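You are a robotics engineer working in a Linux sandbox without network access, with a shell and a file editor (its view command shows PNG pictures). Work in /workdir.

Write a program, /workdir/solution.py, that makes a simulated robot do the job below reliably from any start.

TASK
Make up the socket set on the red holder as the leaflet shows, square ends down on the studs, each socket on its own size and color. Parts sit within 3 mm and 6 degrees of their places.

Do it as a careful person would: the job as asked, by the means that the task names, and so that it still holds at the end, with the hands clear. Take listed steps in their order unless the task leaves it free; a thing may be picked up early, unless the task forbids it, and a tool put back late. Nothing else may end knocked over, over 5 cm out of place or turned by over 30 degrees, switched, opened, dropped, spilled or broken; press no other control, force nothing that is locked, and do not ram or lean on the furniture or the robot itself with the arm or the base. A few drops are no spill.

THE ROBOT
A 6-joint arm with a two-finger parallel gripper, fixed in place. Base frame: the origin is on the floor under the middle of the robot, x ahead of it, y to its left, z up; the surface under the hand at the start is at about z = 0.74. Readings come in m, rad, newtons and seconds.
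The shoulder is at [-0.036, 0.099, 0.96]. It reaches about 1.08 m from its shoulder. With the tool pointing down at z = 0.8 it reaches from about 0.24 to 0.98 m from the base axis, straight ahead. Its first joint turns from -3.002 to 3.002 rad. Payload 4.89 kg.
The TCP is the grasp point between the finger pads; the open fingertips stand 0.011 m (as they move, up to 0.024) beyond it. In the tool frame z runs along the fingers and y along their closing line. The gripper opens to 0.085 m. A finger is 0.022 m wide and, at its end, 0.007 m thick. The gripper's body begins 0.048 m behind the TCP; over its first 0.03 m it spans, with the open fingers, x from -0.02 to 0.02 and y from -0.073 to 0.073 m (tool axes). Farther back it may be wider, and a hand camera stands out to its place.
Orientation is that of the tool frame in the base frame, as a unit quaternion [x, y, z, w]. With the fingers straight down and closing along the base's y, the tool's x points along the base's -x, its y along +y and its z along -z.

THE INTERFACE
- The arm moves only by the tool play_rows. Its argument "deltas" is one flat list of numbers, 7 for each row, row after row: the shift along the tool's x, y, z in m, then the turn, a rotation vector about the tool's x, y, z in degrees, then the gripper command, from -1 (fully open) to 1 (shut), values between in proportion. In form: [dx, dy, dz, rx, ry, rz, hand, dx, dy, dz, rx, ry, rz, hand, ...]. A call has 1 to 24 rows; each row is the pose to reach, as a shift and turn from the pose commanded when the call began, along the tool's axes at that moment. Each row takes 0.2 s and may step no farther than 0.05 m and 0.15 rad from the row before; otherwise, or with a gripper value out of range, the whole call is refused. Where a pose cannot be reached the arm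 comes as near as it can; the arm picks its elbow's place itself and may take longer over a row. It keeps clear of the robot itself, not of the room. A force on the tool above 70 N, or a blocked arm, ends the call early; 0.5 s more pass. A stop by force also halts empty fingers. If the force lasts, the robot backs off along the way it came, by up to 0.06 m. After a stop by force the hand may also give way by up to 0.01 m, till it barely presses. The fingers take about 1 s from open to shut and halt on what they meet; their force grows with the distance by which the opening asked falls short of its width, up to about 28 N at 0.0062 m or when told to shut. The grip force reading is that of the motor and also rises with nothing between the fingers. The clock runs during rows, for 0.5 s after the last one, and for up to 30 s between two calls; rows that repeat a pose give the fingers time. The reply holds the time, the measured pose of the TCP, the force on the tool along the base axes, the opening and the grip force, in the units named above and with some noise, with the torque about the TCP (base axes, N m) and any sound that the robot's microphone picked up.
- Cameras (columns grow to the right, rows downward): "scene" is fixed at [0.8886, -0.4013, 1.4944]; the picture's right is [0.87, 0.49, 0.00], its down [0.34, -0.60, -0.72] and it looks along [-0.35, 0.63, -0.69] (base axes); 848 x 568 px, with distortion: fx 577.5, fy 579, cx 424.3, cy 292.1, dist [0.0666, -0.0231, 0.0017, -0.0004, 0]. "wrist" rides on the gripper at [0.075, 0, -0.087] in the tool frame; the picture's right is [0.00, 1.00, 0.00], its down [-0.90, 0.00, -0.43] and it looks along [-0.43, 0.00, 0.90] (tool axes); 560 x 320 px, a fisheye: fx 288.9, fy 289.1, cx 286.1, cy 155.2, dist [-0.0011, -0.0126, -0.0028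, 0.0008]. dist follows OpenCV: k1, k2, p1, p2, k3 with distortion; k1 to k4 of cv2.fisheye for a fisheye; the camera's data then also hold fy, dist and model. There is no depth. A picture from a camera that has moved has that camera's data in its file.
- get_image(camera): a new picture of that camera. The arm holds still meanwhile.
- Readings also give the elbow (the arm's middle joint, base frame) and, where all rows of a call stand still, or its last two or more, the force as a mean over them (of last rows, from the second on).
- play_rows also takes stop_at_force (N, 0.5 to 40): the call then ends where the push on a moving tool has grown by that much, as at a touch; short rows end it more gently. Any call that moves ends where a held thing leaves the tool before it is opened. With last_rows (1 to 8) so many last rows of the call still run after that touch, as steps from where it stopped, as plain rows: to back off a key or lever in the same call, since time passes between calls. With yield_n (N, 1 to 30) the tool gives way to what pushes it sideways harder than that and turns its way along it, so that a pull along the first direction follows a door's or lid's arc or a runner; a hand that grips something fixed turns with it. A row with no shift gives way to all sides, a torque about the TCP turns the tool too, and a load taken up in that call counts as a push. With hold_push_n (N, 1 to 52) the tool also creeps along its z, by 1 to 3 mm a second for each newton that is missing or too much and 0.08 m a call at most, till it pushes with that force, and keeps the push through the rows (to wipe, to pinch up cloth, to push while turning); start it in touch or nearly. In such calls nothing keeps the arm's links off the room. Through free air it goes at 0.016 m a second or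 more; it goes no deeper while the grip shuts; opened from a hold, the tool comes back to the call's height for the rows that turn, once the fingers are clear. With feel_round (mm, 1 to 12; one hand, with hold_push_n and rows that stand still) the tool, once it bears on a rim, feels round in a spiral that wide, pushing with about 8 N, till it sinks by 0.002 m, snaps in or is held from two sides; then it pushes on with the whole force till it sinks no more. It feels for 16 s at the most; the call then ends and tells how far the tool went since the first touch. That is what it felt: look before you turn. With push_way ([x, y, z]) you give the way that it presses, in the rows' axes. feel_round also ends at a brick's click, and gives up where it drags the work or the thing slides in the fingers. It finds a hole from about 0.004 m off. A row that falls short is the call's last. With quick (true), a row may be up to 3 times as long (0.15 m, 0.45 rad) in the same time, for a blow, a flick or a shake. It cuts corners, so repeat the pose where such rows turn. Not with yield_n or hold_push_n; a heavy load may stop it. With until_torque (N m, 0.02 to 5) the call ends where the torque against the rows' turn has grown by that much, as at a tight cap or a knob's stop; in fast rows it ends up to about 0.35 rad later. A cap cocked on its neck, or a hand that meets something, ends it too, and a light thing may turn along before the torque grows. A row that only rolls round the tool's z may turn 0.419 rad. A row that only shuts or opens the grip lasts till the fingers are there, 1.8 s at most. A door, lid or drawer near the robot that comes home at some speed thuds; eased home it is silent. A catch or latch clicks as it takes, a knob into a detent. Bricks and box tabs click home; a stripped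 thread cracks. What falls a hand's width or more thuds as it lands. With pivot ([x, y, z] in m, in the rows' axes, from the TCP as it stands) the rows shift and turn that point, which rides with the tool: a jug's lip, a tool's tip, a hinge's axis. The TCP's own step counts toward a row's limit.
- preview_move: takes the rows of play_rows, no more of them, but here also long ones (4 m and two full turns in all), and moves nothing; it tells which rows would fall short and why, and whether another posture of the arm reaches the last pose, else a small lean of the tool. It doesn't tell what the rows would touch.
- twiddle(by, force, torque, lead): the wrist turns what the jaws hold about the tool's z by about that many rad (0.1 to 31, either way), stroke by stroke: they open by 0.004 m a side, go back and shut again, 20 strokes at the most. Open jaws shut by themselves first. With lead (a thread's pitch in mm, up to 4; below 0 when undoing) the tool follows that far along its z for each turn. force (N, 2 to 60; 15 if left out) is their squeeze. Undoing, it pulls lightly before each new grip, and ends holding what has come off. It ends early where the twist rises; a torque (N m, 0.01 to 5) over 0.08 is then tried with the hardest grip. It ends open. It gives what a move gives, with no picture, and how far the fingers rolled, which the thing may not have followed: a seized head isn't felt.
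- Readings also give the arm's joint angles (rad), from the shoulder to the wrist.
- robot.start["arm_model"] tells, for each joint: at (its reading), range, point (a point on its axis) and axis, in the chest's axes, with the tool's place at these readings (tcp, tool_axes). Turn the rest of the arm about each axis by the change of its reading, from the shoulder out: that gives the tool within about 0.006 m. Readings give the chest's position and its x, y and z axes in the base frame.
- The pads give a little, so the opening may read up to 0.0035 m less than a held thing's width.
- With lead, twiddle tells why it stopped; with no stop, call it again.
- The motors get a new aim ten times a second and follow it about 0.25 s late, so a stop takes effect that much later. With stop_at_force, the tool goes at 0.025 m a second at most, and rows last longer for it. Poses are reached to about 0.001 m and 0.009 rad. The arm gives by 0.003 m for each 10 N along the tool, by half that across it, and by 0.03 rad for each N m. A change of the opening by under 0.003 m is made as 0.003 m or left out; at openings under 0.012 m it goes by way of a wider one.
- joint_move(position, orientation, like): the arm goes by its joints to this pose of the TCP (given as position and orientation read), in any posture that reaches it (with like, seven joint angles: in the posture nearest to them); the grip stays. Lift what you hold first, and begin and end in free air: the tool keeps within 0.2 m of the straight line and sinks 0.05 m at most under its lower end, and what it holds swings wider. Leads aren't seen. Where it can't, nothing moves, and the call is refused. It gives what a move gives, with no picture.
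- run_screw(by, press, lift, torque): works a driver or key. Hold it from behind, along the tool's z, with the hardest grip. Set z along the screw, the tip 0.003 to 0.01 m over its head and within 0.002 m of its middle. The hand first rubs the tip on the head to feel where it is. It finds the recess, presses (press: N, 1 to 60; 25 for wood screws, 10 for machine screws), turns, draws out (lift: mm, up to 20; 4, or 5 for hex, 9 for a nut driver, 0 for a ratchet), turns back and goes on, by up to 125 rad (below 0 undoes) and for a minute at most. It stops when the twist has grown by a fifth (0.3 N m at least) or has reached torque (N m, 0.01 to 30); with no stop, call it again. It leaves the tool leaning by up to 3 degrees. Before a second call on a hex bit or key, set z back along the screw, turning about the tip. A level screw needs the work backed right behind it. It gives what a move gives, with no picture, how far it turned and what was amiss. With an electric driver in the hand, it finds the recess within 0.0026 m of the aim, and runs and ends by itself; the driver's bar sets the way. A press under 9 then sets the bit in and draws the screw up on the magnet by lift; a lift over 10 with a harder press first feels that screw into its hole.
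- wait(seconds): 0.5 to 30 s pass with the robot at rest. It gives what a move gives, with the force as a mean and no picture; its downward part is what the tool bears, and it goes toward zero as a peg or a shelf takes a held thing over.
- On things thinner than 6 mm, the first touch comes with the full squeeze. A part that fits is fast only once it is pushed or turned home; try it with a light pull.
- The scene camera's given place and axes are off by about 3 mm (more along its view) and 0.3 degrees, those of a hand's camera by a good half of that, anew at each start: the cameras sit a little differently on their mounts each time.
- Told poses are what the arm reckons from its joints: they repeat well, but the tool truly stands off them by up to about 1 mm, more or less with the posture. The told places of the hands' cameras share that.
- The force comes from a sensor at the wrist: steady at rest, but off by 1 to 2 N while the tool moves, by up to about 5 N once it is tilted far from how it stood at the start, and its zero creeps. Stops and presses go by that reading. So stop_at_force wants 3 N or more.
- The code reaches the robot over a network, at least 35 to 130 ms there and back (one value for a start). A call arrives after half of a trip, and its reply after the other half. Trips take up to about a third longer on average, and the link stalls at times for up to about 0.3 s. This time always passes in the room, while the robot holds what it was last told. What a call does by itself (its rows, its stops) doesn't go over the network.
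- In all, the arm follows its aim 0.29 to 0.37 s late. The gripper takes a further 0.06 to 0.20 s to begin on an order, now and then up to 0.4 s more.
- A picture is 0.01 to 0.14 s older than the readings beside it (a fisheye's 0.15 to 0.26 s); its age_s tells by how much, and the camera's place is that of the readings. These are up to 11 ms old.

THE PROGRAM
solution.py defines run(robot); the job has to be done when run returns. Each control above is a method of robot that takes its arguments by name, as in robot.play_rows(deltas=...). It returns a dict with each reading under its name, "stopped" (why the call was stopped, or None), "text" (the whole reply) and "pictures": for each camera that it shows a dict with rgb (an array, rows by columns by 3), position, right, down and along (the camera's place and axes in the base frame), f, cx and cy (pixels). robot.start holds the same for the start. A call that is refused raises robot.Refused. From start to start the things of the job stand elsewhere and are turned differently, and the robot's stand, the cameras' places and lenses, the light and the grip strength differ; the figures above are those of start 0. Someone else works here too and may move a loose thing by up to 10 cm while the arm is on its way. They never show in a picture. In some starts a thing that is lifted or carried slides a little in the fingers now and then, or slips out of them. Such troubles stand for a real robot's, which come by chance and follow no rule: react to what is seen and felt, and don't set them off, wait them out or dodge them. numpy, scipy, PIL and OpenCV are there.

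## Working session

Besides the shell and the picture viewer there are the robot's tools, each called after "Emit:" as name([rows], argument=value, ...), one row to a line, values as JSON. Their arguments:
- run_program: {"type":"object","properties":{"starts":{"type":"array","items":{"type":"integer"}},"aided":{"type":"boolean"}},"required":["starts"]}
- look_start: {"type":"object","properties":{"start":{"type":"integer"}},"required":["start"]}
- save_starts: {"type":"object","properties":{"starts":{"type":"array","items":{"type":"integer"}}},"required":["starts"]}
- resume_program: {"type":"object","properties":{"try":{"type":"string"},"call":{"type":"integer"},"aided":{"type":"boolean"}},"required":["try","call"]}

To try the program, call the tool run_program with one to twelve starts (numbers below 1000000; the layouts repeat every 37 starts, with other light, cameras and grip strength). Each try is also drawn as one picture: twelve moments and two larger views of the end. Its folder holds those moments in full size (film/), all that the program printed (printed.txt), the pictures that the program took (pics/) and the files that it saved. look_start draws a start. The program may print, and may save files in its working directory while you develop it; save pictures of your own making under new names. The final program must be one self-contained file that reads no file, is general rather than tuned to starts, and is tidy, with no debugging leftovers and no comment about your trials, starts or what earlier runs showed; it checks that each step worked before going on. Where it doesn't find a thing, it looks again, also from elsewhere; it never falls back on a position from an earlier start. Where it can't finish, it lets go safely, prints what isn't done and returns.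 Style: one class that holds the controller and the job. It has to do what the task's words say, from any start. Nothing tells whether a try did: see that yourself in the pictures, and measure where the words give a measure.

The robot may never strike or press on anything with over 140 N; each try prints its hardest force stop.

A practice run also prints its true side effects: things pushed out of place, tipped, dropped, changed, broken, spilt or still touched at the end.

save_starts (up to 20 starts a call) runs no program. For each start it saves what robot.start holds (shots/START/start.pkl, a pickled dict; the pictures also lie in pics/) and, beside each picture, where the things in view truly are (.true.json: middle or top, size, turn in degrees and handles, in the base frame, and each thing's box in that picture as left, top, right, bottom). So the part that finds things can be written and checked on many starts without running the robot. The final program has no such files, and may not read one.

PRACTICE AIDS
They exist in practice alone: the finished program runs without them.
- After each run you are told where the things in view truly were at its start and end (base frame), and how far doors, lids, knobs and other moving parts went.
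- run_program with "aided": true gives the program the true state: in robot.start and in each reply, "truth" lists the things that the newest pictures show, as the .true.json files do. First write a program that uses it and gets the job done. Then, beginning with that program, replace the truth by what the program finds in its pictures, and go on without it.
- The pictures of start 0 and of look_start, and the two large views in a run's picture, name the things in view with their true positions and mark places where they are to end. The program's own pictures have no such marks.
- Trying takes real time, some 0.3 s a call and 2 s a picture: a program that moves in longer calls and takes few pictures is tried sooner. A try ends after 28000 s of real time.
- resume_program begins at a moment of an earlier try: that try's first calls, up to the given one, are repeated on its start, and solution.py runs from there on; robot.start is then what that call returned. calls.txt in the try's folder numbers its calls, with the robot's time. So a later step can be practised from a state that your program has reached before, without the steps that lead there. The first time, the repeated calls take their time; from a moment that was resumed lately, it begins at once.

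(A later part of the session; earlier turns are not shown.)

```bash
cd /workdir; cat src/10_body.py src/20_motion.py
```

```text
def fingertip(opening):
    """How far the fingertips stand beyond the TCP."""
    return np.sqrt(0.0575 ** 2 - (opening / 2 - 0.0057) ** 2) - 0.033


def finger_links(opening):
    """The links of both fingers, each as (half its width, its outline in the tool's y and z)."""
    y, z = opening / 2 / MM, fingertip(opening) / MM
    links = [(11, [(y, z - 37.5), (y, z), (y + 7.5, z), (y + 7.5, z - 37.5)]),
             (11, [(y + 7.5, z - 10), (y + 14, z - 14), (y + 14, z - 37.5)]),
             (13.5, [(y + 14, z - 32), (y + 31.5, z - 46), (y + 31.5, z - 57), (y + 1, z - 46)]),
             (13.5, [(y + 31.5, z - 52), (68, -68), (66, -92), (y + 17, z - 52)]),
             (20, [(y + 12, z - 39), (y + 1, z - 41), (7, -78), (21, -82)])]
    return [(half * MM, np.array(outline) * MM * (side, 1)) for half, outline in links for side in (-1, 1)]


def hand_balls(opening):
    """Points on the fingers and balls round the rest of the hand, as (x, y, z, radius) in tool axes."""
    balls = [(0, 0, -0.108, 0.041), (0, 0, -0.15, 0.046), (0.085, 0, -0.1, 0.026), (0.055, 0, -0.125, 0.02),
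             (-0.047, 0, -0.09, 0.024), (-0.047, 0, -0.117, 0.024)]
    for half, outline in finger_links(opening):
        for start, end in zip(outline[:-1], outline[1:]):
            steps = np.linspace(0, 1, 2 + int(np.linalg.norm(end - start) / 0.009))
            balls += [(x, *(start + (end - start) * s), 0) for s in steps for x in np.linspace(-half, half, 4)]
    return np.array(balls)


def new_part(name, kind, size, profile, hold, seat):
    """A part: its round sections (bottom, top, radius), where it is held and where it belongs.

    hold is (the height of the grip's middle, how far the fingertips pass it, the width there).
    """
    profile = np.array(profile) * MM
    height = profile[-1, 1]
    part = Record(name=name, kind=kind, size=size, black=kind in ("deep", "adapter"), profile=profile,
                  radius=profile[:, 2].max(), height=height, length=height, middle=UP * height / 2,
                  grip_height=hold[0] * MM, grip_depth=hold[1] * MM, width=hold[2] * MM, seat=np.array(seat),
                  foot=None, turn=np.eye(3), seated=False, last_place=None, searches=0, misses=0, set_down=False,
                  score=1.0, ruled_out=[], whole=True)
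    if kind == "ratchet":
        part.length = HANDLE[-1, 1] - HEAD[0, 0]
        part.middle = np.array([HANDLE[-1, 1] - part.length / 2, 0, HANDLE_HEIGHT])
    return part


def make_parts():
    """The set's parts, step by step of the leaflet."""
    def sockets(kind, height, hold, row):
        return [new_part(f"{COLOURS[size]} {kind} socket", kind, size, [(0, height, radius)],
                         (*hold, 2 * radius), (STUD_X[size], row, SEAT)) for size, radius in enumerate(RADII / MM)]

    return [sockets("deep", 78, (58, 18), DEEP_ROW), sockets("short", 38, (27, 11), SHORT_ROW)[::-1],
            [new_part("adapter", "adapter", None, [(0, 25, 11.5), (25, 38, 6)], (16, 8, 23),
                      (STUD_X[7], SHORT_ROW, SEAT)),
             new_part("extension", "extension", None, [(0, 22, 11.7), (22, 31, 9.3), (31, 62, 7.25), (62, 75, 7.5)], (50, 13, 14),
                      (STUD_X[7], DEEP_ROW, SEAT))],
            [new_part("ratchet", "ratchet", None, [(0, 15.5, 7), (15.5, 34, 20.3)], (HANDLE_HEIGHT / MM, 14, 16),
                      (*BOSS[:2], PLATE[2]))]]


def imagined(part, foot, turn, **changes):
    """A copy of a part in another pose."""
    return Record(**{**vars(part), "foot": foot, "turn": turn, **changes})


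def middle_of(part):
    return part.foot + part.turn @ part.middle


def is_near(part, other):
    return np.linalg.norm(middle_of(part) - middle_of(other)) < 0.02


def is_upright(part):
    return part.turn[2, 2] > np.cos(4 * DEG)


def is_lying(part):
    return part.kind == "ratchet" or abs(part.turn[2, 2]) < 0.97


def spine_of(part):
    """The way a part's length runs."""
    return part.turn[:, 0 if part.kind == "ratchet" else 2]


def roll_of(ratchet):
    return np.arctan2(*ratchet.turn[2, 1:])


def poses_along(part, middles, ways, roll=0.0):
    """The feet and turns of a part whose length runs some ways through some middles."""
    left = heading(bearing_of(ways) + np.pi / 2)
    left = left * np.cos(roll) + np.cross(ways, left) * np.sin(roll)
    up = np.cross(ways, left)
    turns = np.stack([ways, left, up] if part.kind == "ratchet" else [-up, left, ways], -1)
    return middles - turns @ part.middle, turns


def rods(part):
    """A part's solid as cylinders (middle, axis, half length, radius) in base axes."""
    along, axis = part.turn[:, 0], part.turn[:, 2]
    solid = [(part.foot + axis * (low + high) / 2, axis, (high - low) / 2, radius)
             for low, high, radius in part.profile]
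    if part.kind == "ratchet":
        solid += [(part.foot + axis * HANDLE_HEIGHT + along * (near + far) / 2, along, (far - near) / 2, radius)
                  for near, far, radius in ((0.015, HANDLE[0, 0], 0.012), (HANDLE[0, 0], HANDLE[1, 0], 0.008), HANDLE[1])]
    return solid


def skin_of(part):
    """Points all over a part's surface."""
    return np.vstack([rod_corners((middle, axis, reach, radius)) for middle, axis, half, radius in rods(part)
                      for reach in np.arange(half, 0, -0.008)])


def heights_of(part):
    """The heights of a part's lowest and highest point."""
    heights = skin_of(part)[:, 2]
    return heights.min(), heights.max()


def settled(part, floor):
    """A copy of a lying part whose two halves both rest on a level floor."""
    middle = middle_of(part)
    for _ in range(4):
        corners = skin_of(part)
        along = (corners - middle) @ spine_of(part)
        back, front = (np.where(half, corners[:, 2], np.inf).argmin() for half in (along < 0, along >= 0))
        pitch = np.arctan2(corners[front, 2] - corners[back, 2], max(along[front] - along[back], 0.02))
        turn = turned(unit(np.cross(UP, spine_of(part))) * pitch) @ part.turn
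        part = imagined(part, middle - turn @ part.middle, turn)
    return imagined(part, part.foot + UP * (floor - heights_of(part)[0]), part.turn)


def rod_corners(rod):
    """Points round both ends of a cylinder."""
    middle, axis, half, radius = rod
    across, angles = unit(np.cross(axis, (0.3, 0.5, 0.1))), np.arange(12)[:, None] * np.pi / 6
    circle = radius * (across * np.cos(angles) + np.cross(axis, across) * np.sin(angles))
    return middle + np.vstack([circle + axis * half, circle - axis * half])


def rod_distance(points, rod):
    middle, axis, half, radius = rod
    offset = points - middle
    along = offset @ axis
    across = np.sqrt(np.maximum((offset * offset).sum(-1) - along * along, 0)) - radius
    along = np.abs(along) - half
    return np.hypot(np.maximum(along, 0), np.maximum(across, 0)) + np.minimum(np.maximum(along, across), 0)


def box_corners(box):
    middle, axes, half = box
    return middle + (np.indices((2, 2, 2)).reshape(3, -1).T * 2 - 1) * half @ axes.T


def box_distance(points, box):
    middle, axes, half = box
    beyond = np.abs((points - middle) @ axes) - half
    return np.linalg.norm(np.maximum(beyond, 0), axis=-1) + np.minimum(beyond.max(-1), 0)


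def leaflet_axes(frame):
    """The board's axes as matrix columns: to the right, up the board and out of its face."""
    right, back = heading(frame[3]), heading(frame[3] + np.pi / 2)
    slant = back * np.sin(LEAFLET_LEAN) + UP * np.cos(LEAFLET_LEAN)
    return np.stack([right, slant, np.cross(right, slant)], -1)


class Trouble(Exception):
    """A step did not work out."""


class SocketSet:
    """The controller and the job."""

    def __init__(self, robot):
        self.robot = robot
        self.reply = robot.start
        self.shoulder = np.add(robot.start["chest position"], robot.start["arm_model"]["point"][0])
        self.opening = FULL_OPENING
        self.mount = np.zeros(6)
        self.steps = make_parts()
        self.parts = sum(self.steps, [])
        self.holder = self.leaflet = self.rest = self.table = self.held = None
        self.take_measured_pose()

    # ---- The arm ----

    def measured(self):
        """The tool's position and axes as last read."""
        return np.array(self.reply["position"]), Rotation.from_quat(self.reply["orientation"]).as_matrix()

    def measured_pose(self):
        position, axes = self.measured()
        return np.r_[position, tool_angles(axes)]

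    def take_measured_pose(self):
        self.commanded = self.measured()
        self.pose = self.unwound(self.measured_pose())

    def unwound(self, poses):
        """The same poses with their yaws in the turn that the last joint can reach."""
        poses = np.array(poses, float)
        bearing = self.posture(poses).bearing
        poses[..., 3] = bearing + wrap(poses[..., 3] - bearing)
        return poses

    def posture(self, poses, spare=1.0):
        """Whether the arm reaches poses with some room to spare, and the balls round its wrist and forearm there."""
        axes = tool_axes(poses[..., 3:])
        wrist = poses[..., :3] - 0.242 * axes[..., 2]
        offset = wrist - self.shoulder
        level = np.hypot(offset[..., 0], offset[..., 1])
        bearing = bearing_of(offset) - np.arcsin(0.134 / np.maximum(level, 0.134))
        side = heading(bearing + np.pi / 2)
        link = np.cross(side, axes[..., 2])
        bent, link = np.linalg.norm(link, axis=-1), unit(link)
        roll = np.arctan2((np.cross(link, axes[..., 0]) * axes[..., 2]).sum(-1), (link * axes[..., 0]).sum(-1))
        middle = wrist + 0.1 * link
        first = middle - 0.127 * side
        out = first - self.shoulder - 0.007 * side
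        stretch = np.linalg.norm(out, axis=-1)
        cos = np.clip((stretch ** 2 + 0.392 ** 2 - 0.425 ** 2) / (2 * 0.392 * stretch), -1, 1)[..., None]
        forearm = np.cross(unit(out), side) * np.sqrt(1 - cos ** 2) - unit(out) * cos
        centres = [wrist + axes[..., 2] * 0.045, wrist, wrist - axes[..., 2] * 0.03, wrist + link * 0.05, middle,
                   middle + link * 0.03, middle - side * 0.06, first - side * 0.03]
        centres = np.stack(centres + [first + forearm * length for length in (0, 0.06, 0.12, 0.18)], -2)
        elbow = ((out + forearm * 0.392) * heading(bearing)).sum(-1)
        reached = ((stretch < 0.814 - 0.009 * spare) & (np.minimum(stretch, level) > 0.23 + 0.02 * spare)
                   & (elbow > 0.03 * spare - 0.1) & (bent > 0.4 + 0.1 * spare) & (np.abs(roll) < 3.0 - 0.13 * spare))
        return Record(reached=reached, bearing=bearing,
                      balls=np.concatenate([centres, np.full(centres.shape[:-1] + (1,), 0.05)], -1))

    def play(self, poses, pressing=False, **options):
        """Plays poses as rows. Afterwards the commanded pose is brought back in line with the readings."""
        position, axes = self.commanded
        deltas = []
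        for pose in poses:
            turn = Rotation.from_matrix(axes.T @ tool_axes(pose[3:])).as_rotvec(degrees=True)
            deltas += [*(pose[:3] - position) @ axes, *turn, 1 - 2 * self.opening / FULL_OPENING]
        self.reply = self.robot.play_rows(deltas=[float(value) for value in deltas], **options)
        self.pose = np.array(poses[-1])
        self.commanded = self.pose[:3], tool_axes(self.pose[3:])
        position, axes = self.measured()
        shift = np.linalg.norm(position - self.commanded[0])
        turn = Rotation.from_matrix(axes.T @ self.commanded[1]).magnitude()
        if self.reply["stopped"] or not pressing and (shift > 0.9 * MM or turn > 0.6 * DEG):
            self.take_measured_pose()
        if self.held and self.reply["gripper_width"] < self.held.width - 0.005:
            part, place, self.held = self.held.part, middle_of(self.carried()), None
            self.lose(part, place)
            raise Trouble(f"the {part.name} slipped out of the fingers")
        return self.reply["stopped"]

    def glide(self, *goals, speed=0.22):
        """Moves through free air along straight lines, easing into and out of each."""
        calls, start = [[]], self.pose
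        for goal in goals:
            change = goal - start
            length = max(np.linalg.norm(change[:3]) / (0.2 * speed), np.abs(change[3:]).sum() / 0.13)
            if length > 0.002:
                count = int(length) + 3
                pace = np.minimum(np.minimum(np.arange(1, count + 1), np.arange(count, 0, -1)), 3) / 3
                pace = pace if pace.sum() >= length else np.ones(count)
                rows = [start + change * share for share in np.cumsum(pace) / pace.sum()]
                if len(calls[-1]) + len(rows) > 22 and calls[-1]:
                    calls.append([])
                calls[-1] += rows
            start = goal
        calls[-1] += [goals[-1]] * 2
        for rows in calls:
            for first in range(0, len(rows), 24):
                if self.play(rows[first:first + 24]):
                    raise Trouble(f"a move was stopped: {self.reply['stopped']}")
        if np.linalg.norm(self.measured()[0] - goals[-1][:3]) > 0.01:
            raise Trouble("the arm fell short of a pose")

    def creep(self, goal, force=None):
        """Moves slowly where the hand or its load may touch something. Tells whether it got through."""
        change = goal - self.pose
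        count = int(min(max(np.linalg.norm(change[:3]) / 0.004, np.abs(change[3:]).sum() / (2 * DEG)), 20)) + 1
        rows = [self.pose + change * share for share in np.arange(1, count + 1) / count] + [goal] * 3
        return not self.play(rows, pressing=True, **({"stop_at_force": force} if force else {}))

    def set_fingers(self, opening):
        self.opening = opening
        self.play([self.pose] * 2, pressing=True)

    # ---- Keeping clear ----

    def placed(self, without=None):
        """The parts whose place is known, perhaps without one of them."""
        return [part for part in self.parts if part.foot is not None and not (without and without.name == part.name)]

    def leaflet_boxes(self):
        """The leaflet's board and its prop, each as (middle, axes, half sizes)."""
        axes, (width, slant) = leaflet_axes(self.leaflet), LEAFLET_SIZE
        return [(self.leaflet[:3] + axes @ (0, slant / 2, -0.015), axes, (width / 2 + 0.006, slant / 2 + 0.008, 0.02)),
                (to_world(self.leaflet, (0, 0.13, 0.04)), spun(self.leaflet[3]), (0.17, 0.07, 0.04))]

    def rest_boxes(self):
        """The base and the posts of the ratchet's rest."""
        return [(to_world(self.rest, (x, 0, half[2])), spun(self.rest[3]), half)
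                for x, *half in REST] if self.rest is not None else []

    def solids(self, without=None):
        """What stands on the table, as cylinders and boxes."""
        cylinders = [rod for part in self.placed(without) for rod in rods(part)]
        boxes = self.rest_boxes() + ([] if self.leaflet is None else self.leaflet_boxes())
        if self.holder is not None:
            axes = spun(self.holder[3])
            boxes.append((to_world(self.holder, (0, 0, 0)), axes, PLATE))
            boxes.append((to_world(self.holder, (*CRADLE[:2], 0)), axes, (0.008, 0.016, CRADLE[2])))
            cylinders.append((to_world(self.holder, (*BOSS[:2], 0)), UP, BOSS[2], 0.015))
            cylinders += [(to_world(self.holder, (x, y, 0)), UP, STUD_TOP, 0.008)
                          for x in STUD_X for y in (DEEP_ROW, SHORT_ROW)]
        return cylinders, boxes

    def gaps(self, points, without=None, within=0.06):
        """The distance from points to the nearest solid on the table, counted up to a limit."""
        flat = points.reshape(-1, 3)
        gap = np.full(len(flat), float(within))
        cylinders, boxes = self.solids(without)
        for solid, distance, top, size in (
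                [(rod, rod_distance, abs(rod[1][2]) * rod[2] + np.hypot(*rod[1][:2]) * rod[3], np.hypot(*rod[2:]))
                 for rod in cylinders]
                + [(box, box_distance, np.abs(box[1][2]) @ box[2], np.linalg.norm(box[2])) for box in boxes]):
            near = np.flatnonzero((flat[:, 2] < solid[0][2] + top + within)
                                  & (np.abs(flat[:, 0] - solid[0][0]) < size + within)
                                  & (np.abs(flat[:, 1] - solid[0][1]) < size + within))
            gap[near] = np.minimum(gap[near], distance(flat[near], solid))
        return gap.reshape(points.shape[:-1])

    def clearance(self, poses, opening=None, without=None, load=None, spare=1.0):
        """The room that hand, wrist and load have at each pose; -1 where the arm does not reach."""
        poses = np.asarray(poses, float)
        arm = self.posture(poses, spare)
        room = np.full(poses.shape[:-1], -1.0)
        near = poses[arm.reached]
        hand = hand_balls(self.opening if opening is None else opening)
        hand = hand if load is None else np.vstack([hand, load])
        points = near[:, None, :3] + hand[:, :3] @ tool_axes(near[:, 3:]).transpose(0, 2, 1)
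        wrist = arm.balls[arm.reached]
        room[arm.reached] = np.minimum.reduce([
            (self.gaps(points[:, :6], without, 0.09) - hand[:6, 3]).min(-1, initial=1) - 0.004,
            (self.gaps(points[:, 6:], without, 0.04) - hand[6:, 3]).min(-1, initial=1),
            (self.gaps(wrist[..., :3], without, 0.1) - wrist[..., 3]).min(-1, initial=1) - 0.008,
            (points[..., 2] - hand[:, 3]).min(-1, initial=1) - TABLE + 0.002,
            (wrist[..., 2] - wrist[..., 3]).min(-1, initial=1) - TABLE - 0.008])
        return room

    def on_table(self, points, margin=0.0):
        """Whether points lie over the stretch of table on which things were seen to stand."""
        return np.array([cv2.pointPolygonTest(self.table, (float(point[0]), float(point[1])), True) > margin
                         for point in points])

    def line_clearance(self, start, goal, **more):
        change = goal - start
        count = int(max(np.linalg.norm(change[:3]) / 0.015, np.abs(change[3:]).max() / (8 * DEG))) + 2
        return self.clearance(start + change * np.linspace(0, 1, count)[:, None], spare=0, **more)

    def carried(self):
        """The held part where it is now."""
        position, axes = self.measured()
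        return imagined(self.held.part, position + axes @ self.held.foot, axes @ self.held.turn)

    def load_balls(self):
        """Balls round the held part, in tool axes."""
        return np.array([(*middle + axis * along, radius)
                         for middle, axis, half, radius in rods(imagined(self.held.part, self.held.foot, self.held.turn))
                         for along in np.linspace(-1, 1, 2 + int(half / 0.004)) * max(half - radius / 4, 0)])

    def inward(self, pose):
        """The change of pose that draws the tool towards the shoulder, for each metre."""
        return unit(np.r_[self.shoulder[:2] - pose[:2], 0, 0, 0, 0])

    def within_reach(self, pose):
        """A pose shifted towards the shoulder or away from it just so far that the arm reaches it."""
        poses = pose + np.outer(sorted(span(0.2, 0.004), key=abs), self.inward(pose))
        return poses[self.posture(poses, spare=0.2).reached.argmax()]

    def ways(self, start, goal):
        """Ways from one pose to another as lists of poses, the low and short ones first."""
        ways = []
        for rise in (0, 0.015, 0.03, 0.045, 0.06, 0.08, 0.1, 0.15, 0.2, 0.26):
            first, last = (np.r_[pose[:2], max(start[2], goal[2]) + rise, pose[3:]] for pose in (start, goal))
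            ways.append((rise, [first, last]))
            for pull in (0.05, 0.1, 0.17, 0.25, -0.05, -0.1, -0.17):
                inner = [pose + pull * self.inward(pose) for pose in (first, last)]
                ways += [(rise + abs(pull) + 0.03, [first, *inner, last]), (rise + abs(pull) + 0.04, inner)]
        return [[]] + [way for _, way in sorted(ways, key=lambda option: option[0])]

    def safest_corners(self, start, goal):
        """The corners of the way on which a fall of the held part would do least harm.

        It keeps over even ground, clear of tall things, off the leaflet and back from the table's edge.
        """
        step, bench = 0.004, self.bench()

        def cells(points):
            return (points[..., :2] - bench[:2]) @ spun(bench[3])[:2, :2] / step + (175, 100)

        def disc(radius):
            return cv2.getStructuringElement(cv2.MORPH_ELLIPSE, (2 * round(radius / step) + 1,) * 2)

        def harm_along(first, last):
            points = np.linspace(*np.broadcast_arrays(cells(first), cells(last)), 50, axis=-2)
            return sample(harm, points).mean(-1) * np.linalg.norm(last - first, axis=-1)

        (cylinders, boxes), tops, radius = self.solids(), np.zeros((201, 351), np.float32), self.held.part.radius
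        for corners in sorted([*map(rod_corners, cylinders), *map(box_corners, boxes)], key=lambda box: box[:, 2].max()):
            cv2.fillConvexPoly(tops, cv2.convexHull(np.round(cells(corners)).astype(np.int32)), corners[:, 2].max() - TABLE)
        uneven = cv2.morphologyEx(tops, cv2.MORPH_GRADIENT, disc(radius)) > 0.005
        rise = np.maximum(cv2.dilate(tops, disc(radius + AMPLE_ROOM + step)) + AMPLE_ROOM + TABLE - CARRY_HEIGHT, 0)
        back = (np.arange(len(tops))[:, None] - cells(self.table)[..., 1].min()) * step
        cramped = np.clip((0.13 - step * cv2.distanceTransform(np.uint8(tops < 0.15), cv2.DIST_L2, 5)) / 0.05, 0, 1)
        harm = np.float32((1 + 1.5 * uneven + rise / 0.012 + 3 * cramped) * (1 + 4 * np.exp(-back / 0.08)))
        firsts = np.vstack([start[:3], to_world(bench, lattice(span(0.45, 0.02), span(0.22, 0.02)).reshape(-1, 3))])[:, :2]
        seconds = to_world(np.r_[goal[:3], bench[3]], lattice(span(0.072, 0.012), span(0.072, 0.012)).reshape(-1, 3))[:, :2]
        total = (harm_along(start[:2], firsts)[:, None] + harm_along(firsts[:, None], seconds)
                 + harm_along(seconds, goal[:2]))
        first, second = np.unravel_index(total.argmin(), total.shape)
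        places = np.array([start[:2], firsts[first], seconds[second], goal[:2]])
        lengths = np.r_[0, np.cumsum(np.linalg.norm(np.diff(places, axis=0), axis=1))]
        return np.hstack([places, start[2:] + np.outer(lengths / lengths[-1], goal[2:] - start[2:])])

    def clear_above(self, pose, **more):
        """The lowest pose at or straight above a given one that has ample room, or else the most."""
        poses = pose + RISE * np.arange(0, 0.17, 0.01)[:, None]
        return poses[np.minimum(self.clearance(poses, spare=0.2, **more), AMPLE_ROOM).argmax()]

    def route(self, goal):
        """The poses of the lowest clear way to a pose, or None. It leaves and enters tight places from above."""
        more = {"load": self.load_balls()} if self.held else {}
        goal = self.unwound(goal)
        start, end = self.clear_above(self.within_reach(self.pose), **more), self.clear_above(goal, **more)
        need = np.clip(self.clearance([start, end], spare=0, **more).min(), 0.003, AMPLE_ROOM) - 0.001

        def is_clear(way):
            return all(self.line_clearance(*leg, **more).min() >= need for leg in zip(way[:-1], way[1:]))

        ways = self.ways(start, end)
        if self.held and self.held.part.kind != "ratchet" and np.linalg.norm((end - start)[:2]) > 0.05:
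            corners, low = self.safest_corners(start, end), []
            for leg in zip(corners[:-1], corners[1:]):
                levels = [[np.r_[pose[:2], goal[2] + rise, pose[3:]] for pose in leg] for rise in np.arange(12) * 0.01]
                low += next(filter(is_clear, levels), levels[-1])
            ways.insert(0, low)
        return next(([start, *way, end, goal] for way in ways if is_clear([start, *way, end])), None)

    def travel(self, goal, route=None):
        route = route or self.route(goal)
        if route is None:
            raise Trouble("there is no clear way for the arm")
        self.glide(*route, speed=0.14 if self.held else 0.22)
```

```bash
cd /workdir; cat src/30_views.py src/40_holder.py src/50_parts.py
```

```text
    # ---- Pictures ----

    def look(self, camera="wrist"):
        return self.view_of(self.robot.get_image(camera=camera)["pictures"][camera], camera == "wrist")

    def view_of(self, picture, on_hand):
        """A picture with its camera and a mask of what neither the robot nor the lens's rim hides."""
        rgb = np.asarray(picture["rgb"], np.float32)
        view = Record(rgb=rgb, grey=rgb.mean(-1), fisheye=picture.get("model") == "fisheye", on_hand=on_hand,
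                      focal=(picture["f"], picture.get("fy", picture["f"])), centre=(picture["cx"], picture["cy"]),
                      dist=picture.get("dist", np.zeros(5)), told=(np.array(picture["position"], float), np.array(
                          [picture["right"], picture["down"], picture["along"]], float)))
        self.place_camera(view, self.mount if on_hand else np.zeros(6))
        position, axes = self.measured()
        free = np.zeros(view.grey.shape, np.uint8)
        free[2:-2, 2:-2] = 1
        if on_hand:
            rows, columns = np.indices(free.shape)
            free[np.hypot(columns - view.centre[0], rows - view.centre[1]) > 1.04 * view.focal[0]] = 0
            for half, outline in finger_links(self.reply["gripper_width"]):
                corners = position + np.array([(x, *yz) for x in (-half, half) for yz in outline]) @ axes.T
                hull = cv2.convexHull(np.round(project(view, corners)).astype(np.int32))
                cv2.fillConvexPoly(free, hull, 0)
                cv2.polylines(free, [hull], True, 0, 7)
        else:
            wrist, elbow = self.posture(self.measured_pose()).balls[:, :3], np.array(self.reply["elbow"])
            shares = np.linspace(0, 1, 12)[:, None]
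            for point in np.vstack([wrist, position - axes[:, 2] * (0.02 + 0.2 * shares),
                                    elbow + (wrist[8] - elbow) * shares]):
                radius = 0.08 * view.focal[0] / max((point - view.position) @ view.axes[2], 0.1)
                cv2.circle(free, tuple(int(value) for value in project(view, point)), int(radius), 0, -1)
        view.free = free.astype(np.float32)
        return view

    @staticmethod
    def place_camera(view, mount):
        """Sets a view's camera off its told place by a shift and a turn in its own axes."""
        position, axes = view.told
        view.position = position + mount[:3] @ axes
        view.axes = turned(mount[3:]).T @ axes

    @staticmethod
    def viewpoints(target, yaw, tilt, distance):
        """Tool poses from which the hand camera looks straight at a point."""
        angles = np.column_stack([yaw.ravel(), tilt.ravel(), np.zeros(yaw.size)])
        sight = tool_axes(angles + (0, CAMERA_LEAN, 0))[..., 2]
        return np.hstack([target - sight * distance.reshape(-1, 1) - tool_axes(angles) @ CAMERA_AT, angles])

    def look_at(self, target, yaw, distance, tilt=12 * DEG, part=None, unlike=(), floor=0.1):
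        """Takes a picture of a point from a clear place as near as may be to the one asked for."""
        turn, lean, farther = np.meshgrid(span(180, 10)[1:] * DEG, np.array([-12, 0, 12, 24]) * DEG,
                                          (0, 0.02, 0.045, 0.08, 0.13))
        poses = self.viewpoints(target, yaw + turn, tilt + lean, distance + farther)
        cost = (np.abs(turn) / (40 * DEG) + np.abs(lean) / (15 * DEG) + farther / 0.03).ravel()
        cost += np.abs(self.unwound(poses)[:, 3] - self.pose[3]) / (600 * DEG)
        for other in unlike:
            cost += np.maximum(80 * DEG - np.abs(wrap(poses[:, 3] - other)), 0) / (8 * DEG)
        cameras = poses[:, :3] + tool_axes(poses[:, 3:]) @ CAMERA_AT
        sight = target + (cameras - target)[:, None] * np.linspace(0.12, 1, 25)[:, None]
        cost += 6 * np.clip(1 - self.gaps(sight, part, 0.02).min(-1) / 0.015, 0, 2)
        usable = np.flatnonzero(self.posture(poses).reached & (poses[:, 2] > TABLE + floor))
        clear = (pose for pose in poses[usable[np.argsort(cost[usable])][:120]] if self.clearance([pose])[0] > 0.015)
        for pose, _ in zip(clear, range(8)):
            if route := self.route(pose):
                self.travel(pose, route)
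                return self.look()
        raise Trouble("there is no place to look from")

    # ---- The holder and the leaflet ----

    @staticmethod
    def redness(view):
        rgb = cv2.GaussianBlur(view.rgb, (0, 0), 0.8)
        return np.clip(((rgb[..., 0] - rgb[..., 1:].max(-1)) / (rgb.sum(-1) + 25) - 0.1) / 0.15, 0, 1)

    @staticmethod
    def holder_pattern(points, blur):
        """How red the holder and its surroundings are at points in its axes."""
        inside = (PLATE[:2] - np.abs(points[..., :2])).min(-1)
        marks = [(x, y, radius) for x, radius in zip(STUD_X, [0.008, 0.008, *DISC_RADII[2:]])
                 for y in (DEEP_ROW, SHORT_ROW)]
        marks += [(*BOSS[:2], 0.015), (*CRADLE[:2], 0.012)] + [(x, y, 0.004) for x, y, _ in NUMERALS]
        for x, y, radius in marks:
            inside = np.minimum(inside, np.hypot(points[..., 0] - x, points[..., 1] - y) - radius)
        return np.clip(0.5 + inside / blur, 0, 1).astype(np.float32)

    def match_holder(self, views, centre, reach, yaws, step):
        """The holder's best fitting frame within reach of a point, and how well it fits (up to 1)."""
        ground = lattice(span(reach + 0.24, step), span(reach + 0.24, step), TABLE + PLATE[2]) + (*centre[:2], 0)
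        red = seen = 0
        for view in views:
            pixels = project(view, ground)
            weight = sample(view.free, pixels)
            red, seen = red + sample(self.redness(view), pixels) * weight, seen + weight
        red, seen = red / np.maximum(seen, 1), np.minimum(seen, 1)
        patch, best = lattice(span(0.24, step), span(0.24, step)), (-1, None)
        for yaw in yaws:
            local = patch @ spun(yaw)
            window = (np.abs(local[..., :2]) < PLATE[:2] + 0.025).all(-1).astype(np.float32)
            pattern = self.holder_pattern(local, 2 * step) * window
            n, r, rr, p, pp, rp = (cv2.matchTemplate(image, kernel, cv2.TM_CCORR) for image, kernel in (
                (seen, window), (red, window), (red * red, window), (seen, pattern), (seen, pattern ** 2),
                (red, pattern)))
            n = np.maximum(n, 0.4 * window.sum())
            score = (rp - r * p / n) / np.sqrt(np.maximum((rr - r * r / n) * (pp - p * p / n), 0) + 0.002 * n * n)
            score *= np.minimum(n / (0.7 * window.sum()), 1)
            row, column = np.unravel_index(score.argmax(), score.shape)
            if score.max() > best[0]:
                best = score.max(), np.r_[ground[row + len(patch) // 2, column + len(patch) // 2, :2], TABLE, yaw]
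        return best[1], best[0]

    def search_holder(self, views, centre, reach):
        """Finds the holder, turned any way, to a few millimetres. Gives None where it is not in view."""
        frame, _ = self.match_holder(views, centre, reach, np.arange(0, 360, 6) * DEG, 0.005)
        yaws = frame[3] + np.r_[span(5, 1), 180 + span(5, 1)] * DEG
        frame, score = self.match_holder(views, frame, 0.03, yaws, 0.002)
        return frame if score > 0.55 else None

    def find_numerals(self, view, frame):
        """The holder's white numerals that a view shows clear on red: their indices and pixels."""
        patch = lattice(span(0.0115, 0.00025), np.arange(-28, 27) * 0.00025)
        indices, pixels = [], []
        for index, numeral in enumerate(NUMERALS):
            middle = numeral
            if sample(view.free, project(view, to_world(frame, middle + patch[::6, ::6]))).min() < 1:
                continue
            for _ in range(4):
                rgb = sample(view.rgb, project(view, to_world(frame, middle + patch)))
                low, high = np.percentile(rgb[..., 1], (30, 95))
                ink = np.clip((rgb[..., 1] - low) / (high - low + 1e-6) - 0.2, 0, 1) + 1e-9
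                middle = middle + np.tensordot(ink, patch, 2) / ink.sum()
            border = np.concatenate([rgb[0], rgb[-1], rgb[:, 0], rgb[:, -1]])
            red = (border[:, 0] > 1.6 * border[:, 1] + 4).mean()
            if red > 0.96 and high > 2 * low + 10 and np.linalg.norm(middle - numeral) < 0.006:
                indices.append(index)
                pixels.append(project(view, to_world(frame, middle)))
        return indices, np.reshape(pixels, (-1, 2))

    def fit_holder(self, views):
        """Brings the holder's frame up to date from its numerals. Tells whether enough of them agreed."""
        frame = self.holder
        for _ in range(2):
            found = [(view, *self.find_numerals(view, frame)) for view in views]
            if sum(len(indices) for _, indices, _ in found) < 2:
                return False

            def misses(change):
                moved = frame + (change[0], change[1], 0, change[2])
                return np.concatenate([(project(view, to_world(moved, NUMERALS[indices])) - pixels).ravel()
                                       for view, indices, pixels in found])

            change = least_squares(lambda x: np.r_[misses(x) / 0.3, x / (0.004, 0.004, 0.02)], np.zeros(3),
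                                   loss="soft_l1", x_scale=0.001).x
            errors = np.linalg.norm(misses(change).reshape(-1, 2), axis=1)
            frame = frame + (change[0], change[1], 0, change[2])
        agreeing = (errors < 0.8).sum()
        if agreeing < max(0.6 * len(errors), 2 if np.linalg.norm(frame - self.holder) < 0.004 else 3):
            return False
        self.set_holder(frame)
        return True

    def set_holder(self, frame):
        self.holder = frame
        for part in self.parts:
            if part.seated:
                part.foot, part.turn = to_world(frame, part.seat), spun(frame[3])

    def check_holder(self, view):
        """Makes sure by its numerals, or else its border, that the holder is where it was; finds it anew if not."""
        if self.fit_holder([view]):
            return
        outward = heading(np.arange(120) * 3 * DEG) * PLATE
        border = outward / np.abs(outward / PLATE).max(-1, keepdims=True)
        normals = np.where(np.abs(border) > PLATE - 1e-6, np.sign(border), 0) * 0.004
        red = self.redness(view)
        (inner, top, foot), seen = zip(*((sample(red, pixels), seen) for pixels, seen, _ in (
            sighted(view, to_world(self.holder, points))
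            for points in (border - normals + UP * PLATE[2], border + normals + UP * PLATE[2], border + normals))))
        seen = np.min(seen, 0) > 0
        self.note("border", seen.sum(), (inner - np.minimum(top, foot) > 0.4)[seen].mean())
        if seen.sum() < 6 or (inner - np.minimum(top, foot) > 0.4)[seen].mean() < 0.7:
            self.find_holder_again()

    def find_holder_again(self):
        self.glide(self.clear_above(np.r_[self.pose[:2], max(self.pose[2], TABLE + 0.16), self.pose[3:]]), speed=0.1)
        before, views = self.holder, []
        for side in (-1, 1):
            views.append(self.look_at(to_world(before, (side * 0.06, -0.02, 0)), self.pose[3], 0.32, 0, floor=0.18))
        if not self.fit_holder(views):
            frame = self.search_holder(views, before, 0.15)
            if frame is None:
                raise Trouble("the holder was not found again")
            self.set_holder(frame)
            self.fit_holder(views)
        if np.abs(wrap(self.holder - before)).max() > 0.02:
            raise Trouble("the holder has been moved")

    def calibrate(self, views):
        """Finds how the hand camera sits on its mount, from the numerals seen from several sides."""
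        found = [(view, *self.find_numerals(view, self.holder)) for view in views]
        if sum(len(indices) >= 3 for _, indices, _ in found) < 3:
            return False

        def misses(values):
            errors = []
            for view, indices, pixels in found:
                self.place_camera(view, values[4:])
                errors.append((project(view, to_world(self.holder + values[:4], NUMERALS[indices])) - pixels).ravel())
            return np.r_[np.concatenate(errors) / 0.25, values[2] / 0.0005, values[4:7] / 0.002, values[7:] / 0.004]

        values = least_squares(misses, np.zeros(10), loss="soft_l1", x_scale=0.001).x
        errors = misses(values)
        self.holder, self.mount = self.holder + values[:4], values[4:]
        return np.median(np.abs(errors)) < 2

    def bench(self):
        """A frame at the holder with x along the bench and y away from the robot."""
        away = (self.holder[:2] - self.shoulder[:2]) @ heading(self.holder[3] + np.pi / 2)[:2] > 0
        return np.r_[self.holder[:2], TABLE, self.holder[3] + (0 if away else np.pi)]

    def find_leaflet(self, views):
        """Finds the leaflet by its dark red pictures on a white board. Tells whether it did."""
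        board = lattice(span(0.2, 0.01), np.arange(0.01, 0.29, 0.01)).reshape(-1, 3)
        inside = np.max([np.min([board[:, 0] - left, right - board[:, 0], board[:, 1] - low, high - board[:, 1]], 0)
                         for left, right, low, high in LEAFLET_PANELS], 0)
        pattern = np.clip(0.5 + inside / 0.012, 0, 1)
        layers = [cv2.GaussianBlur(np.dstack([self.redness(view), view.grey / np.percentile(view.grey, 97),
                                              view.free]), (0, 0), 2) for view in views]

        def scores(frames):
            points = frames[:, None, :3] + board @ np.array([leaflet_axes(frame).T for frame in frames])
            total = weights = 0
            for view, layer in zip(views, layers):
                red, light, free = np.moveaxis(sample(layer, project(view, points)), -1, 0)
                fit = correlation(red, pattern, free) - correlation(light, pattern, free)
                total, weights = total + fit / 2 * free.mean(-1), weights + free.mean(-1)
            return total / np.maximum(weights, 0.8)

        best = to_world(self.bench(), (0, 0.24, 0)).tolist() + [self.bench()[3]]
        for along, across, step, turn in ((0.33, 0.15, 0.015, 18), (0.02, 0.02, 0.004, 6), (0.004, 0.004, 0.002, 1.5)):
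            places = to_world(best, lattice(span(along, step), span(across, step)).reshape(-1, 3))
            frames = [np.column_stack([places, np.full(len(places), best[3] + yaw)])
                      for yaw in span(turn, turn / 3) * DEG]
            fits = np.concatenate([scores(group) for group in frames])
            best = np.vstack(frames)[fits.argmax()]
        if fits.max() > 0.55:
            self.leaflet = best
        return fits.max() > 0.55

    def find_bench(self):
        """Finds the holder and the leaflet, and calibrates the hand camera over the holder."""
        views = [self.view_of(self.robot.start["pictures"]["scene"], False)]
        for bearing in (30, -15, 75, None):
            self.holder = self.search_holder(views, (0.5, 0.2), 0.6)
            if self.holder is not None and self.find_leaflet(views):
                break
            if bearing is None:
                raise Trouble("the holder and the leaflet were not found")
            self.glide(np.r_[self.pose[:2], 1.12, self.pose[3:]], self.unwound(np.r_[
                self.shoulder + heading(bearing * DEG) * 0.5 + UP * 0.16, bearing * DEG, 15 * DEG, 0]))
            views = [view for view in views if view.on_hand] + [self.look(), self.look("scene")]
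        for turn in (0, 45 * DEG):
            bench = self.bench()
            yaws = bench[3] + turn + np.array([0, 90, 180, 270]) * DEG
            views = [self.look_at(to_world(bench, (0, 0, 0.01)), yaw, 0.26, tilt=5 * DEG, floor=0.14)
                     for yaw in sorted(yaws, key=lambda yaw: self.unwound(np.r_[bench[:3], yaw, 0, 0])[3])]
            frame = self.search_holder(views[-2:], self.holder, 0.15)
            if frame is not None:
                self.holder = frame
                if self.calibrate(views):
                    self.find_leaflet(views)
                    return views
        raise Trouble("the holder's numerals could not be made out")

    @staticmethod
    def adopt(part, found):
        part.foot, part.turn, part.score = found.foot, found.turn, found.score

    def doubt(self, part, empty=True):
        """Rules out the pose of a part that could not be gripped in it, or its whole place, unless it was plain to see."""
        if part.score < SURE:
            part.ruled_out.append((imagined(part, part.foot, part.turn), empty))
            self.lose(part, middle_of(part) if part.last_place is None else part.last_place)

    @staticmethod
    def lose(part, place):
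        part.foot, part.seated, part.set_down, part.last_place = None, False, False, place

    def views_round(self, point, distance, count, turn=0.0):
        """Pictures of a point from evenly spread sides."""
        self.opening = FULL_OPENING
        yaws = sorted(self.unwound(np.r_[point, self.bench()[3] + turn + index * 2 * np.pi / count, 0, 0])[3]
                      for index in range(count))
        yaws = yaws if abs(yaws[0] - self.pose[3]) < abs(yaws[-1] - self.pose[3]) else yaws[::-1]
        return [self.look_at(point, yaw, distance, tilt=0, floor=0.14) for yaw in yaws]

    def close_views(self, part, floor=0.1):
        """Close pictures of a part from different sides."""
        self.opening = FULL_OPENING
        shots = ((-0.05, 0.2), (-0.05, 0.2), (0.04, 0.24)) if part.kind == "ratchet" else ((0, 0.18), (0, 0.18))
        return [self.look_at(middle_of(part) + UP * 0.004 + spine_of(part) * along, self.pose[3], distance, part=part,
                             floor=floor, unlike=[self.pose[3]] * (index > 0))
                for index, (along, distance) in enumerate(shots)]

    def survey(self, views):
        """Finds the parts as they stand at the start, the easiest first."""
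        for side in (-1, 1):
            views = views + self.views_round(to_world(self.bench(), (side * 0.34, 0.02, 0.02)), 0.33, 4)
        for part in sorted(self.parts, key=lambda part: {"ratchet": 1, "adapter": 3, "extension": 4}.get(
                part.kind, 2 * (part.size == len(HUES) - 1))):
            reach = (0.35, 0.3) if part.kind == "ratchet" else (0.6, 0.33)
            found = self.candidates(part, views, self.holder, reach, fallen=False)
            self.note("survey", part.name, [round(copy.score, 2) for copy in found])
            if found and found[0].score > PRESENT - 0.05:
                self.adopt(part, found[0])
                if part.kind == "ratchet":
                    self.rest = np.r_[part.foot[:2], self.holder[2], bearing_of(part.turn[:, 0])]
        points = [*to_world(self.holder, lattice(PLATE[0] * np.array([-1, 1]), PLATE[1] * np.array([-1, 1])).reshape(-1, 3))]
        self.table = cv2.convexHull(np.float32(points + [middle_of(part) for part in self.placed()])[:, :2].copy())

    def review(self, views, without=None):
        """Checks that the loose parts which views show are still where they were."""
        for part in self.placed(without):
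            if not part.seated and likeness(part, part.foot, part.turn, self.prepare(views, part), 0.002)[0] < GONE:
                found = self.refine(part, views)
                self.note("review", part.name, found.score)
                if found.score > PRESENT:
                    self.adopt(part, found)
                elif found.score < UNSEEN + 0.05:
                    self.lose(part, middle_of(part))

    def inspect(self, part):
        """Measures a part's pose from close by, and checks its neighbours on the way."""
        views = self.prepare(self.close_views(part), part)
        found = self.refine(part, views)
        if np.linalg.norm(middle_of(found) - middle_of(part)) > 0.003:
            found = self.refine(found, views)
        if part.kind == "ratchet" and not is_upright(part):
            found = self.best_near(found, views)
        self.note("inspect", found.score, (middle_of(found) - middle_of(part)) / MM)
        if found.score < PRESENT:
            self.lose(part, middle_of(part))
            raise Trouble(f"the {part.name} is no longer where it was")
        if part.size is not None and is_upright(found):
            found.turn = spun(read_yaw(found, views))
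        self.adopt(part, found)
        known = len(self.placed())
        self.review(views, part)
        if len(self.placed()) < known:
            raise Trouble(f"a neighbour of the {part.name} is no longer where it was")

    def shows_seated(self, part, views):
        """Whether views show a part right down on its seat."""
        seat, rises = to_world(self.holder, part.seat), np.arange(-4, 18) * MM
        self.prepare(views, part)
        for view in views if part.kind == "adapter" else ():
            black_disc = rod_corners((seat - UP * 0.001, UP, 0.0005, DISC_RADII[-1] + 0.0015))
            cv2.fillConvexPoly(view.depth, cv2.convexHull(np.round(project(view, black_disc)).astype(np.int32)), 0)
        scores = likeness(part, seat + UP * rises[:, None], spun(self.holder[3]), views)
        self.note("seated?", part.name, rises[scores.argmax()] / MM, scores.max(), scores[rises < 0.0035].max())
        return scores[rises < 0.0035].max() > max(PRESENT - 0.09 * (part.kind == "adapter"), scores.max() - 0.05)

    def searches(self, part):
        """Ever wider sets of pictures in which to search for a part, each with the stretch that it covers."""
        if part.last_place is not None:
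            place = np.r_[part.last_place[:2], TABLE + 0.02]
            yield self.views_round(place, 0.27, 4, part.searches * 0.6), place, (0.17, 0.17)
        for places, distance, count in ((((-0.34, 0), (0, 0), (0.34, 0)), 0.33, 4),
                                        (((-0.45, 0), (-0.22, 0.1), (-0.15, -0.15), (0, 0.13), (0.15, -0.15),
                                          (0.22, 0.1), (0.45, 0)), 0.25, 3)):
            yield [view for place in places for view in self.views_round(
                to_world(self.bench(), (*place, 0.02)), distance, count, 0.8 * part.searches)], self.holder, (0.64, 0.36)

    def seek(self, part):
        """Searches for a part that has been moved or has fallen, looking closely at each likely place."""
        part.searches += 1
        pictures, checked = [], []
        for views, centre, reach in self.searches(part):
            pictures += views
            self.fit_holder(views)
            self.review(views)
            at_seat = imagined(part, to_world(self.holder, part.seat), spun(self.holder[3]))
            if self.shows_seated(part, views) and self.shows_seated(part, self.close_views(at_seat, floor=0.125)):
                part.seated = True
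                return self.set_holder(self.holder)
            found = self.candidates(part, views, centre, reach, fallen=True)[:4]
            for index, copy in enumerate(found):
                self.note("candidate", copy.score, middle_of(copy), copy.turn[:, 2])
                if copy.score < PRESENT - 0.07 or any(is_near(copy, other) for other in found[:index]):
                    continue
                earlier = [other for other in checked if is_near(copy, other)]
                try:
                    pictures += [] if earlier else self.close_views(copy, floor=0.125)
                except Trouble:
                    continue
                near = [view for view in pictures if np.linalg.norm(view.position - middle_of(copy)) < 0.33]
                best = self.best_near(copy, near)
                self.note("checked", best.score, middle_of(best), best.turn[:, 2])
                if best.score > SURE:
                    return self.adopt(part, best)
                checked = [other for other in checked if not is_near(copy, other)] + [best]
        if checked and (best := max(checked, key=lambda copy: copy.score)).score > PRESENT:
            self.adopt(part, best)
        else:
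            part.ruled_out = []

    def check_seats(self, parts):
        """Looks whether parts are on their seats; those that are not count as lost."""
        self.opening = FULL_OPENING
        along = np.array([part.seat[0] for part in parts])
        views = [self.look_at(to_world(self.holder, (x, 0, 0.04)), self.holder[3] + np.pi / 2, 0.27, 20 * DEG, floor=0.125)
                 for x in (-0.12, 0.0, 0.13) if np.abs(along - x).min() < 0.08]
        self.fit_holder(views)
        for part in parts:
            if not (self.shows_seated(part, views) or self.shows_seated(part, views + self.close_views(part, 0.125))):
                self.lose(part, middle_of(part))
```

```bash
cd /workdir; cat lg.sh; ./lg.sh 026_start43 56 76 200 | head -90
```

```text
#!/bin/bash
# lg.sh RUN pFROM pTO
awk -v a=$2 -v b=$3 '{p=substr($2,2)+0; if(p>=a&&p<=b) print}' runs/$1/log.txt | grep -vE "STOP stopped in row .*force on the tool changed|\] border|\] review|seated\?|SOUGHT" | sed -E 's/^\[([0-9]+) (p[0-9]+) [0-9]+s\]/\1 \2/' | cut -c1-${4:-120}
319 p56 held true-mine [-0.2 0.2 0.4] tilt 0
321 p56 press 12.5 [0. 0. 6.] 0 0 [-3.6 -1. 10.8]
322 p56 press 16.3 [0. 0. 16.5] 8 -0.02 [-0.6 0.8 0.]
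323 p56 press 16.9 [0. 0. 16.5] -8 -0.02 [-1.5 -0.2 0.]
323 p56 caught? short 0
324 p56 press 12.3 [0. 0. 7.] 4 0 [-5.6 -3.2 11.1]
325 p56 press 12.4 [0. 0. 7.] -4 0.01 [-4.8 -3.4 11.4]
326 p56 press 12.4 [0. 0. 7.] -29 -0.03 [-5.6 -3. 11.2]
327 p56 press 12.2 [0. 0. 7.] -34 -0.03 [-4.5 -3. 11.]
328 p56 press 12.5 [0. 0. 7.] -25 -0.02 [-5.3 -3.6 11.2]
329 p56 press 6.6 [0. 0. 7.] 29 -0.03 [-3.7 -3.3 1.5]
330 p56 press 6.6 [0. 0. 6.6] 37 -0.24 [-2. -2.2 0.6]
331 p56 press 6.5 [0. 0. 6.6] 21 0.28 [-1. -3.7 0.5]
331 p56 caught? short 5.2
332 p56 press 1 [0. 0. -0.4] 29 -0.19 [-0.4 -2.7 3.2]
333 p56 press -0.2 [0. 0. -6.] 29 -0.15 [-2.9 -2.9 11.6]
335 p56 -- red short socket
339 p58 inspect 0.8421 [0.095 -0.708 0.]
339 p58 true-mine [-0.5 -1. 0.] tilt 0 yaw 34
339 p58 pick [0.442 0.475 0.78] [-61. 0. 0.] w 0.0224 room 0.01868 gap 0.005
342 p58 grip red short socket 0.0221
347 p59 held true-mine [0.3 -0.7 -0.3] tilt 0
349 p59 press 13.8 [0. 0. 6.] 0 0 [-3.6 -0.6 15.2]
350 p59 press 17.6 [0. 0. 17.8] 8 -0.01 [0. 0.5 0.2]
351 p59 press 17.5 [0. 0. 17.8] -8 -0.02 [-0.3 0.1 -0.3]
351 p59 caught? short -0.1
352 p59 press 13.8 [0. 0. 8.3] 4 -0.02 [-2.1 0.9 10.4]
353 p59 press 13.8 [0. 0. 8.3] -4 -0.01 [1. -0.4 11.]
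354 p59 press 11.1 [0. 0. 8.3] -29 -0.05 [-3.9 -1.6 6.8]
355 p59 press 10.6 [0. 0. 8.3] -34 -0.05 [-2.7 0.1 5.8]
356 p59 press 10.8 [0. 0. 8.3] -25 -0.05 [-4.1 -0.7 6.5]
357 p59 press 11.9 [0. 0. 8.3] 29 -0.01 [-4.5 -0.8 7.5]
358 p59 press 11.7 [0. 0. 8.3] 34 -0.02 [-5. -0.7 7.3]
359 p59 press 12 [0. 0. 8.3] 25 -0.01 [-4.4 -0.7 7.1]
360 p59 press 12.1 [0. 0. 8.3] 0 -0.03 [-4.9 -1.4 10.1]
361 p59 press 12.1 [0. 0. 8.3] 5 -0.04 [-6.5 -1.3 10.7]
362 p59 press 12.1 [0. 0. 8.3] 10 -0.03 [-5.2 -1.2 9.7]
363 p59 press 12.1 [0. 0. 8.3] 15 -0.02 [-5.4 -1.3 9.4]
364 p59 press 12 [0. 0. 8.3] 20 -0.02 [-4.3 -1.3 9.7]
365 p59 press 11.9 [0. 0. 8.3] 25 -0.01 [-5.5 -1.3 7.4]
366 p59 press 11.7 [0. 0. 8.3] 30 -0.01 [-4.9 -1.5 7.9]
367 p59 press 11.5 [0. 0. 8.3] 35 -0.01 [-3.5 -0.7 7.3]
368 p59 press 11.1 [0. 0. 8.3] 40 0 [-4.5 -0.8 7.]
369 p59 press 10.8 [0. 0. 8.3] 45 0.01 [-4.6 -1.8 5.4]
370 p59 press 12 [0. 0. 8.3] -5 -0.02 [-4.1 -2.8 7.2]
371 p59 press 12 [0. 0. 8.3] -10 -0.05 [-3.3 -2.1 7.2]
372 p59 press 11.8 [0. 0. 8.3] -15 -0.04 [-3.4 -1.9 7.6]
373 p59 press 11.7 [0. 0. 8.3] -20 -0.04 [-4.3 -2.5 7.4]
374 p59 press 11.5 [0. 0. 8.3] -25 -0.04 [-3.3 -3.5 7.5]
375 p59 press 11.2 [0. 0. 8.3] -30 -0.04 [-3.9 -2.9 7.7]
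376 p59 press 10.8 [0. 0. 8.3] -35 -0.03 [-3.1 -3.1 5.]
377 p59 press 10.6 [0. 0. 8.3] -40 0.01 [-4.4 -3. 5.2]
378 p59 press 10.9 [0. 0. 8.3] -45 0.01 [-3.5 -3.2 6.3]
378 p59 TROUBLE the red short socket did not go onto its seat
380 p59 PUT [0.896 0.039 0.78] [-95. -0. 0.]
386 p59 -- red short socket
390 p61 inspect 0.8322 [0.598 1.369 0.]
390 p61 true-mine [-0.8 -1.2 0.] tilt 0 yaw 30
390 p61 pick [0.896 0.04 0.78] [-1. 0. 0.] w 0.0224 room 0.01868 gap 0.005
393 p61 grip red short socket 0.0221
394 p61 STOP stopped in row 7: the held thing left the tool; the commanded pose is now the measured one (-0.6 -0.2 1.1)
394 p61 TROUBLE the red short socket slipped out of the fingers
396 p61 SEEK red short socket [0.896 0.041 0.805]
404 p65 candidate 0.7592 [0.896 0.04 0.759] [0. 0. 1.]
408 p67 checked 0.8067 [0.896 0.041 0.759] [0. 0. 1.]
408 p67 -- red short socket
412 p69 inspect 0.8206 [-0.285 0.251 0.]
412 p69 true-mine [-0.3 -0.8 0.] tilt 0 yaw 32
412 p69 pick [0.895 0.041 0.78] [85. -0. 0.] w 0.0224 room 0.01868 gap 0.005
415 p69 grip red short socket 0.0221
418 p70 held true-mine [0.4 -1. 0.1] tilt 0
420 p70 press 13.5 [0. 0. 6.] 0 -0.02 [-3. -0.5 15.9]
421 p70 press 17 [0. 0. 17.5] 8 -0.03 [-0.5 0. 1.2]
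422 p70 press 16.9 [0. 0. 17.5] -8 -0.04 [-1. 0.1 1.1]
422 p70 caught? short -0.1
423 p70 press 13.5 [0. 0. 8.] 4 -0.04 [-0.9 1.3 12.9]
424 p70 press 13.5 [0. 0. 8.] -4 -0.02 [0.5 -1. 12.3]
425 p70 press 13.5 [0. 0. 8.] -29 0 [-1. -3.1 12.]
426 p70 press 13.6 [0. 0. 8.] -34 -0.02 [0.4 -0.6 12.2]
427 p70 press 12 [0. 0. 8.] -25 -0.07 [-5.3 -0.9 8.8]
428 p70 press 11.9 [0. 0. 8.] 29 -0.02 [-4.4 -0.2 9.3]
429 p70 press 11.6 [0. 0. 8.] 34 0 [-4.8 -1.2 9.]
430 p70 press 11.9 [0. 0. 8.] 25 0 [-4.4 -3.2 9.8]
431 p70 press 12.2 [0. 0. 8.] 0 -0.03 [-6. -3.4 9.]
432 p70 press 12.1 [0. 0. 8.] 5 -0.03 [-6.8 -3.9 9.9]
433 p70 press 12.1 [0. 0. 8.] 10 -0.02 [-4.3 -2.4 10.6]
434 p70 press 12.1 [0. 0. 8.] 15 -0.02 [-4.4 -3.2 9.]
435 p70 press 12 [0. 0. 8.] 20 -0.01 [-4.3 -3.4 9.5]
436 p70 press 11.9 [0. 0. 8.] 25 0 [-4.7 -3.4 9.4]
437 p70 press 11.7 [0. 0. 8.] 30 -0.01 [-4.7 -1.9 9.6]
```

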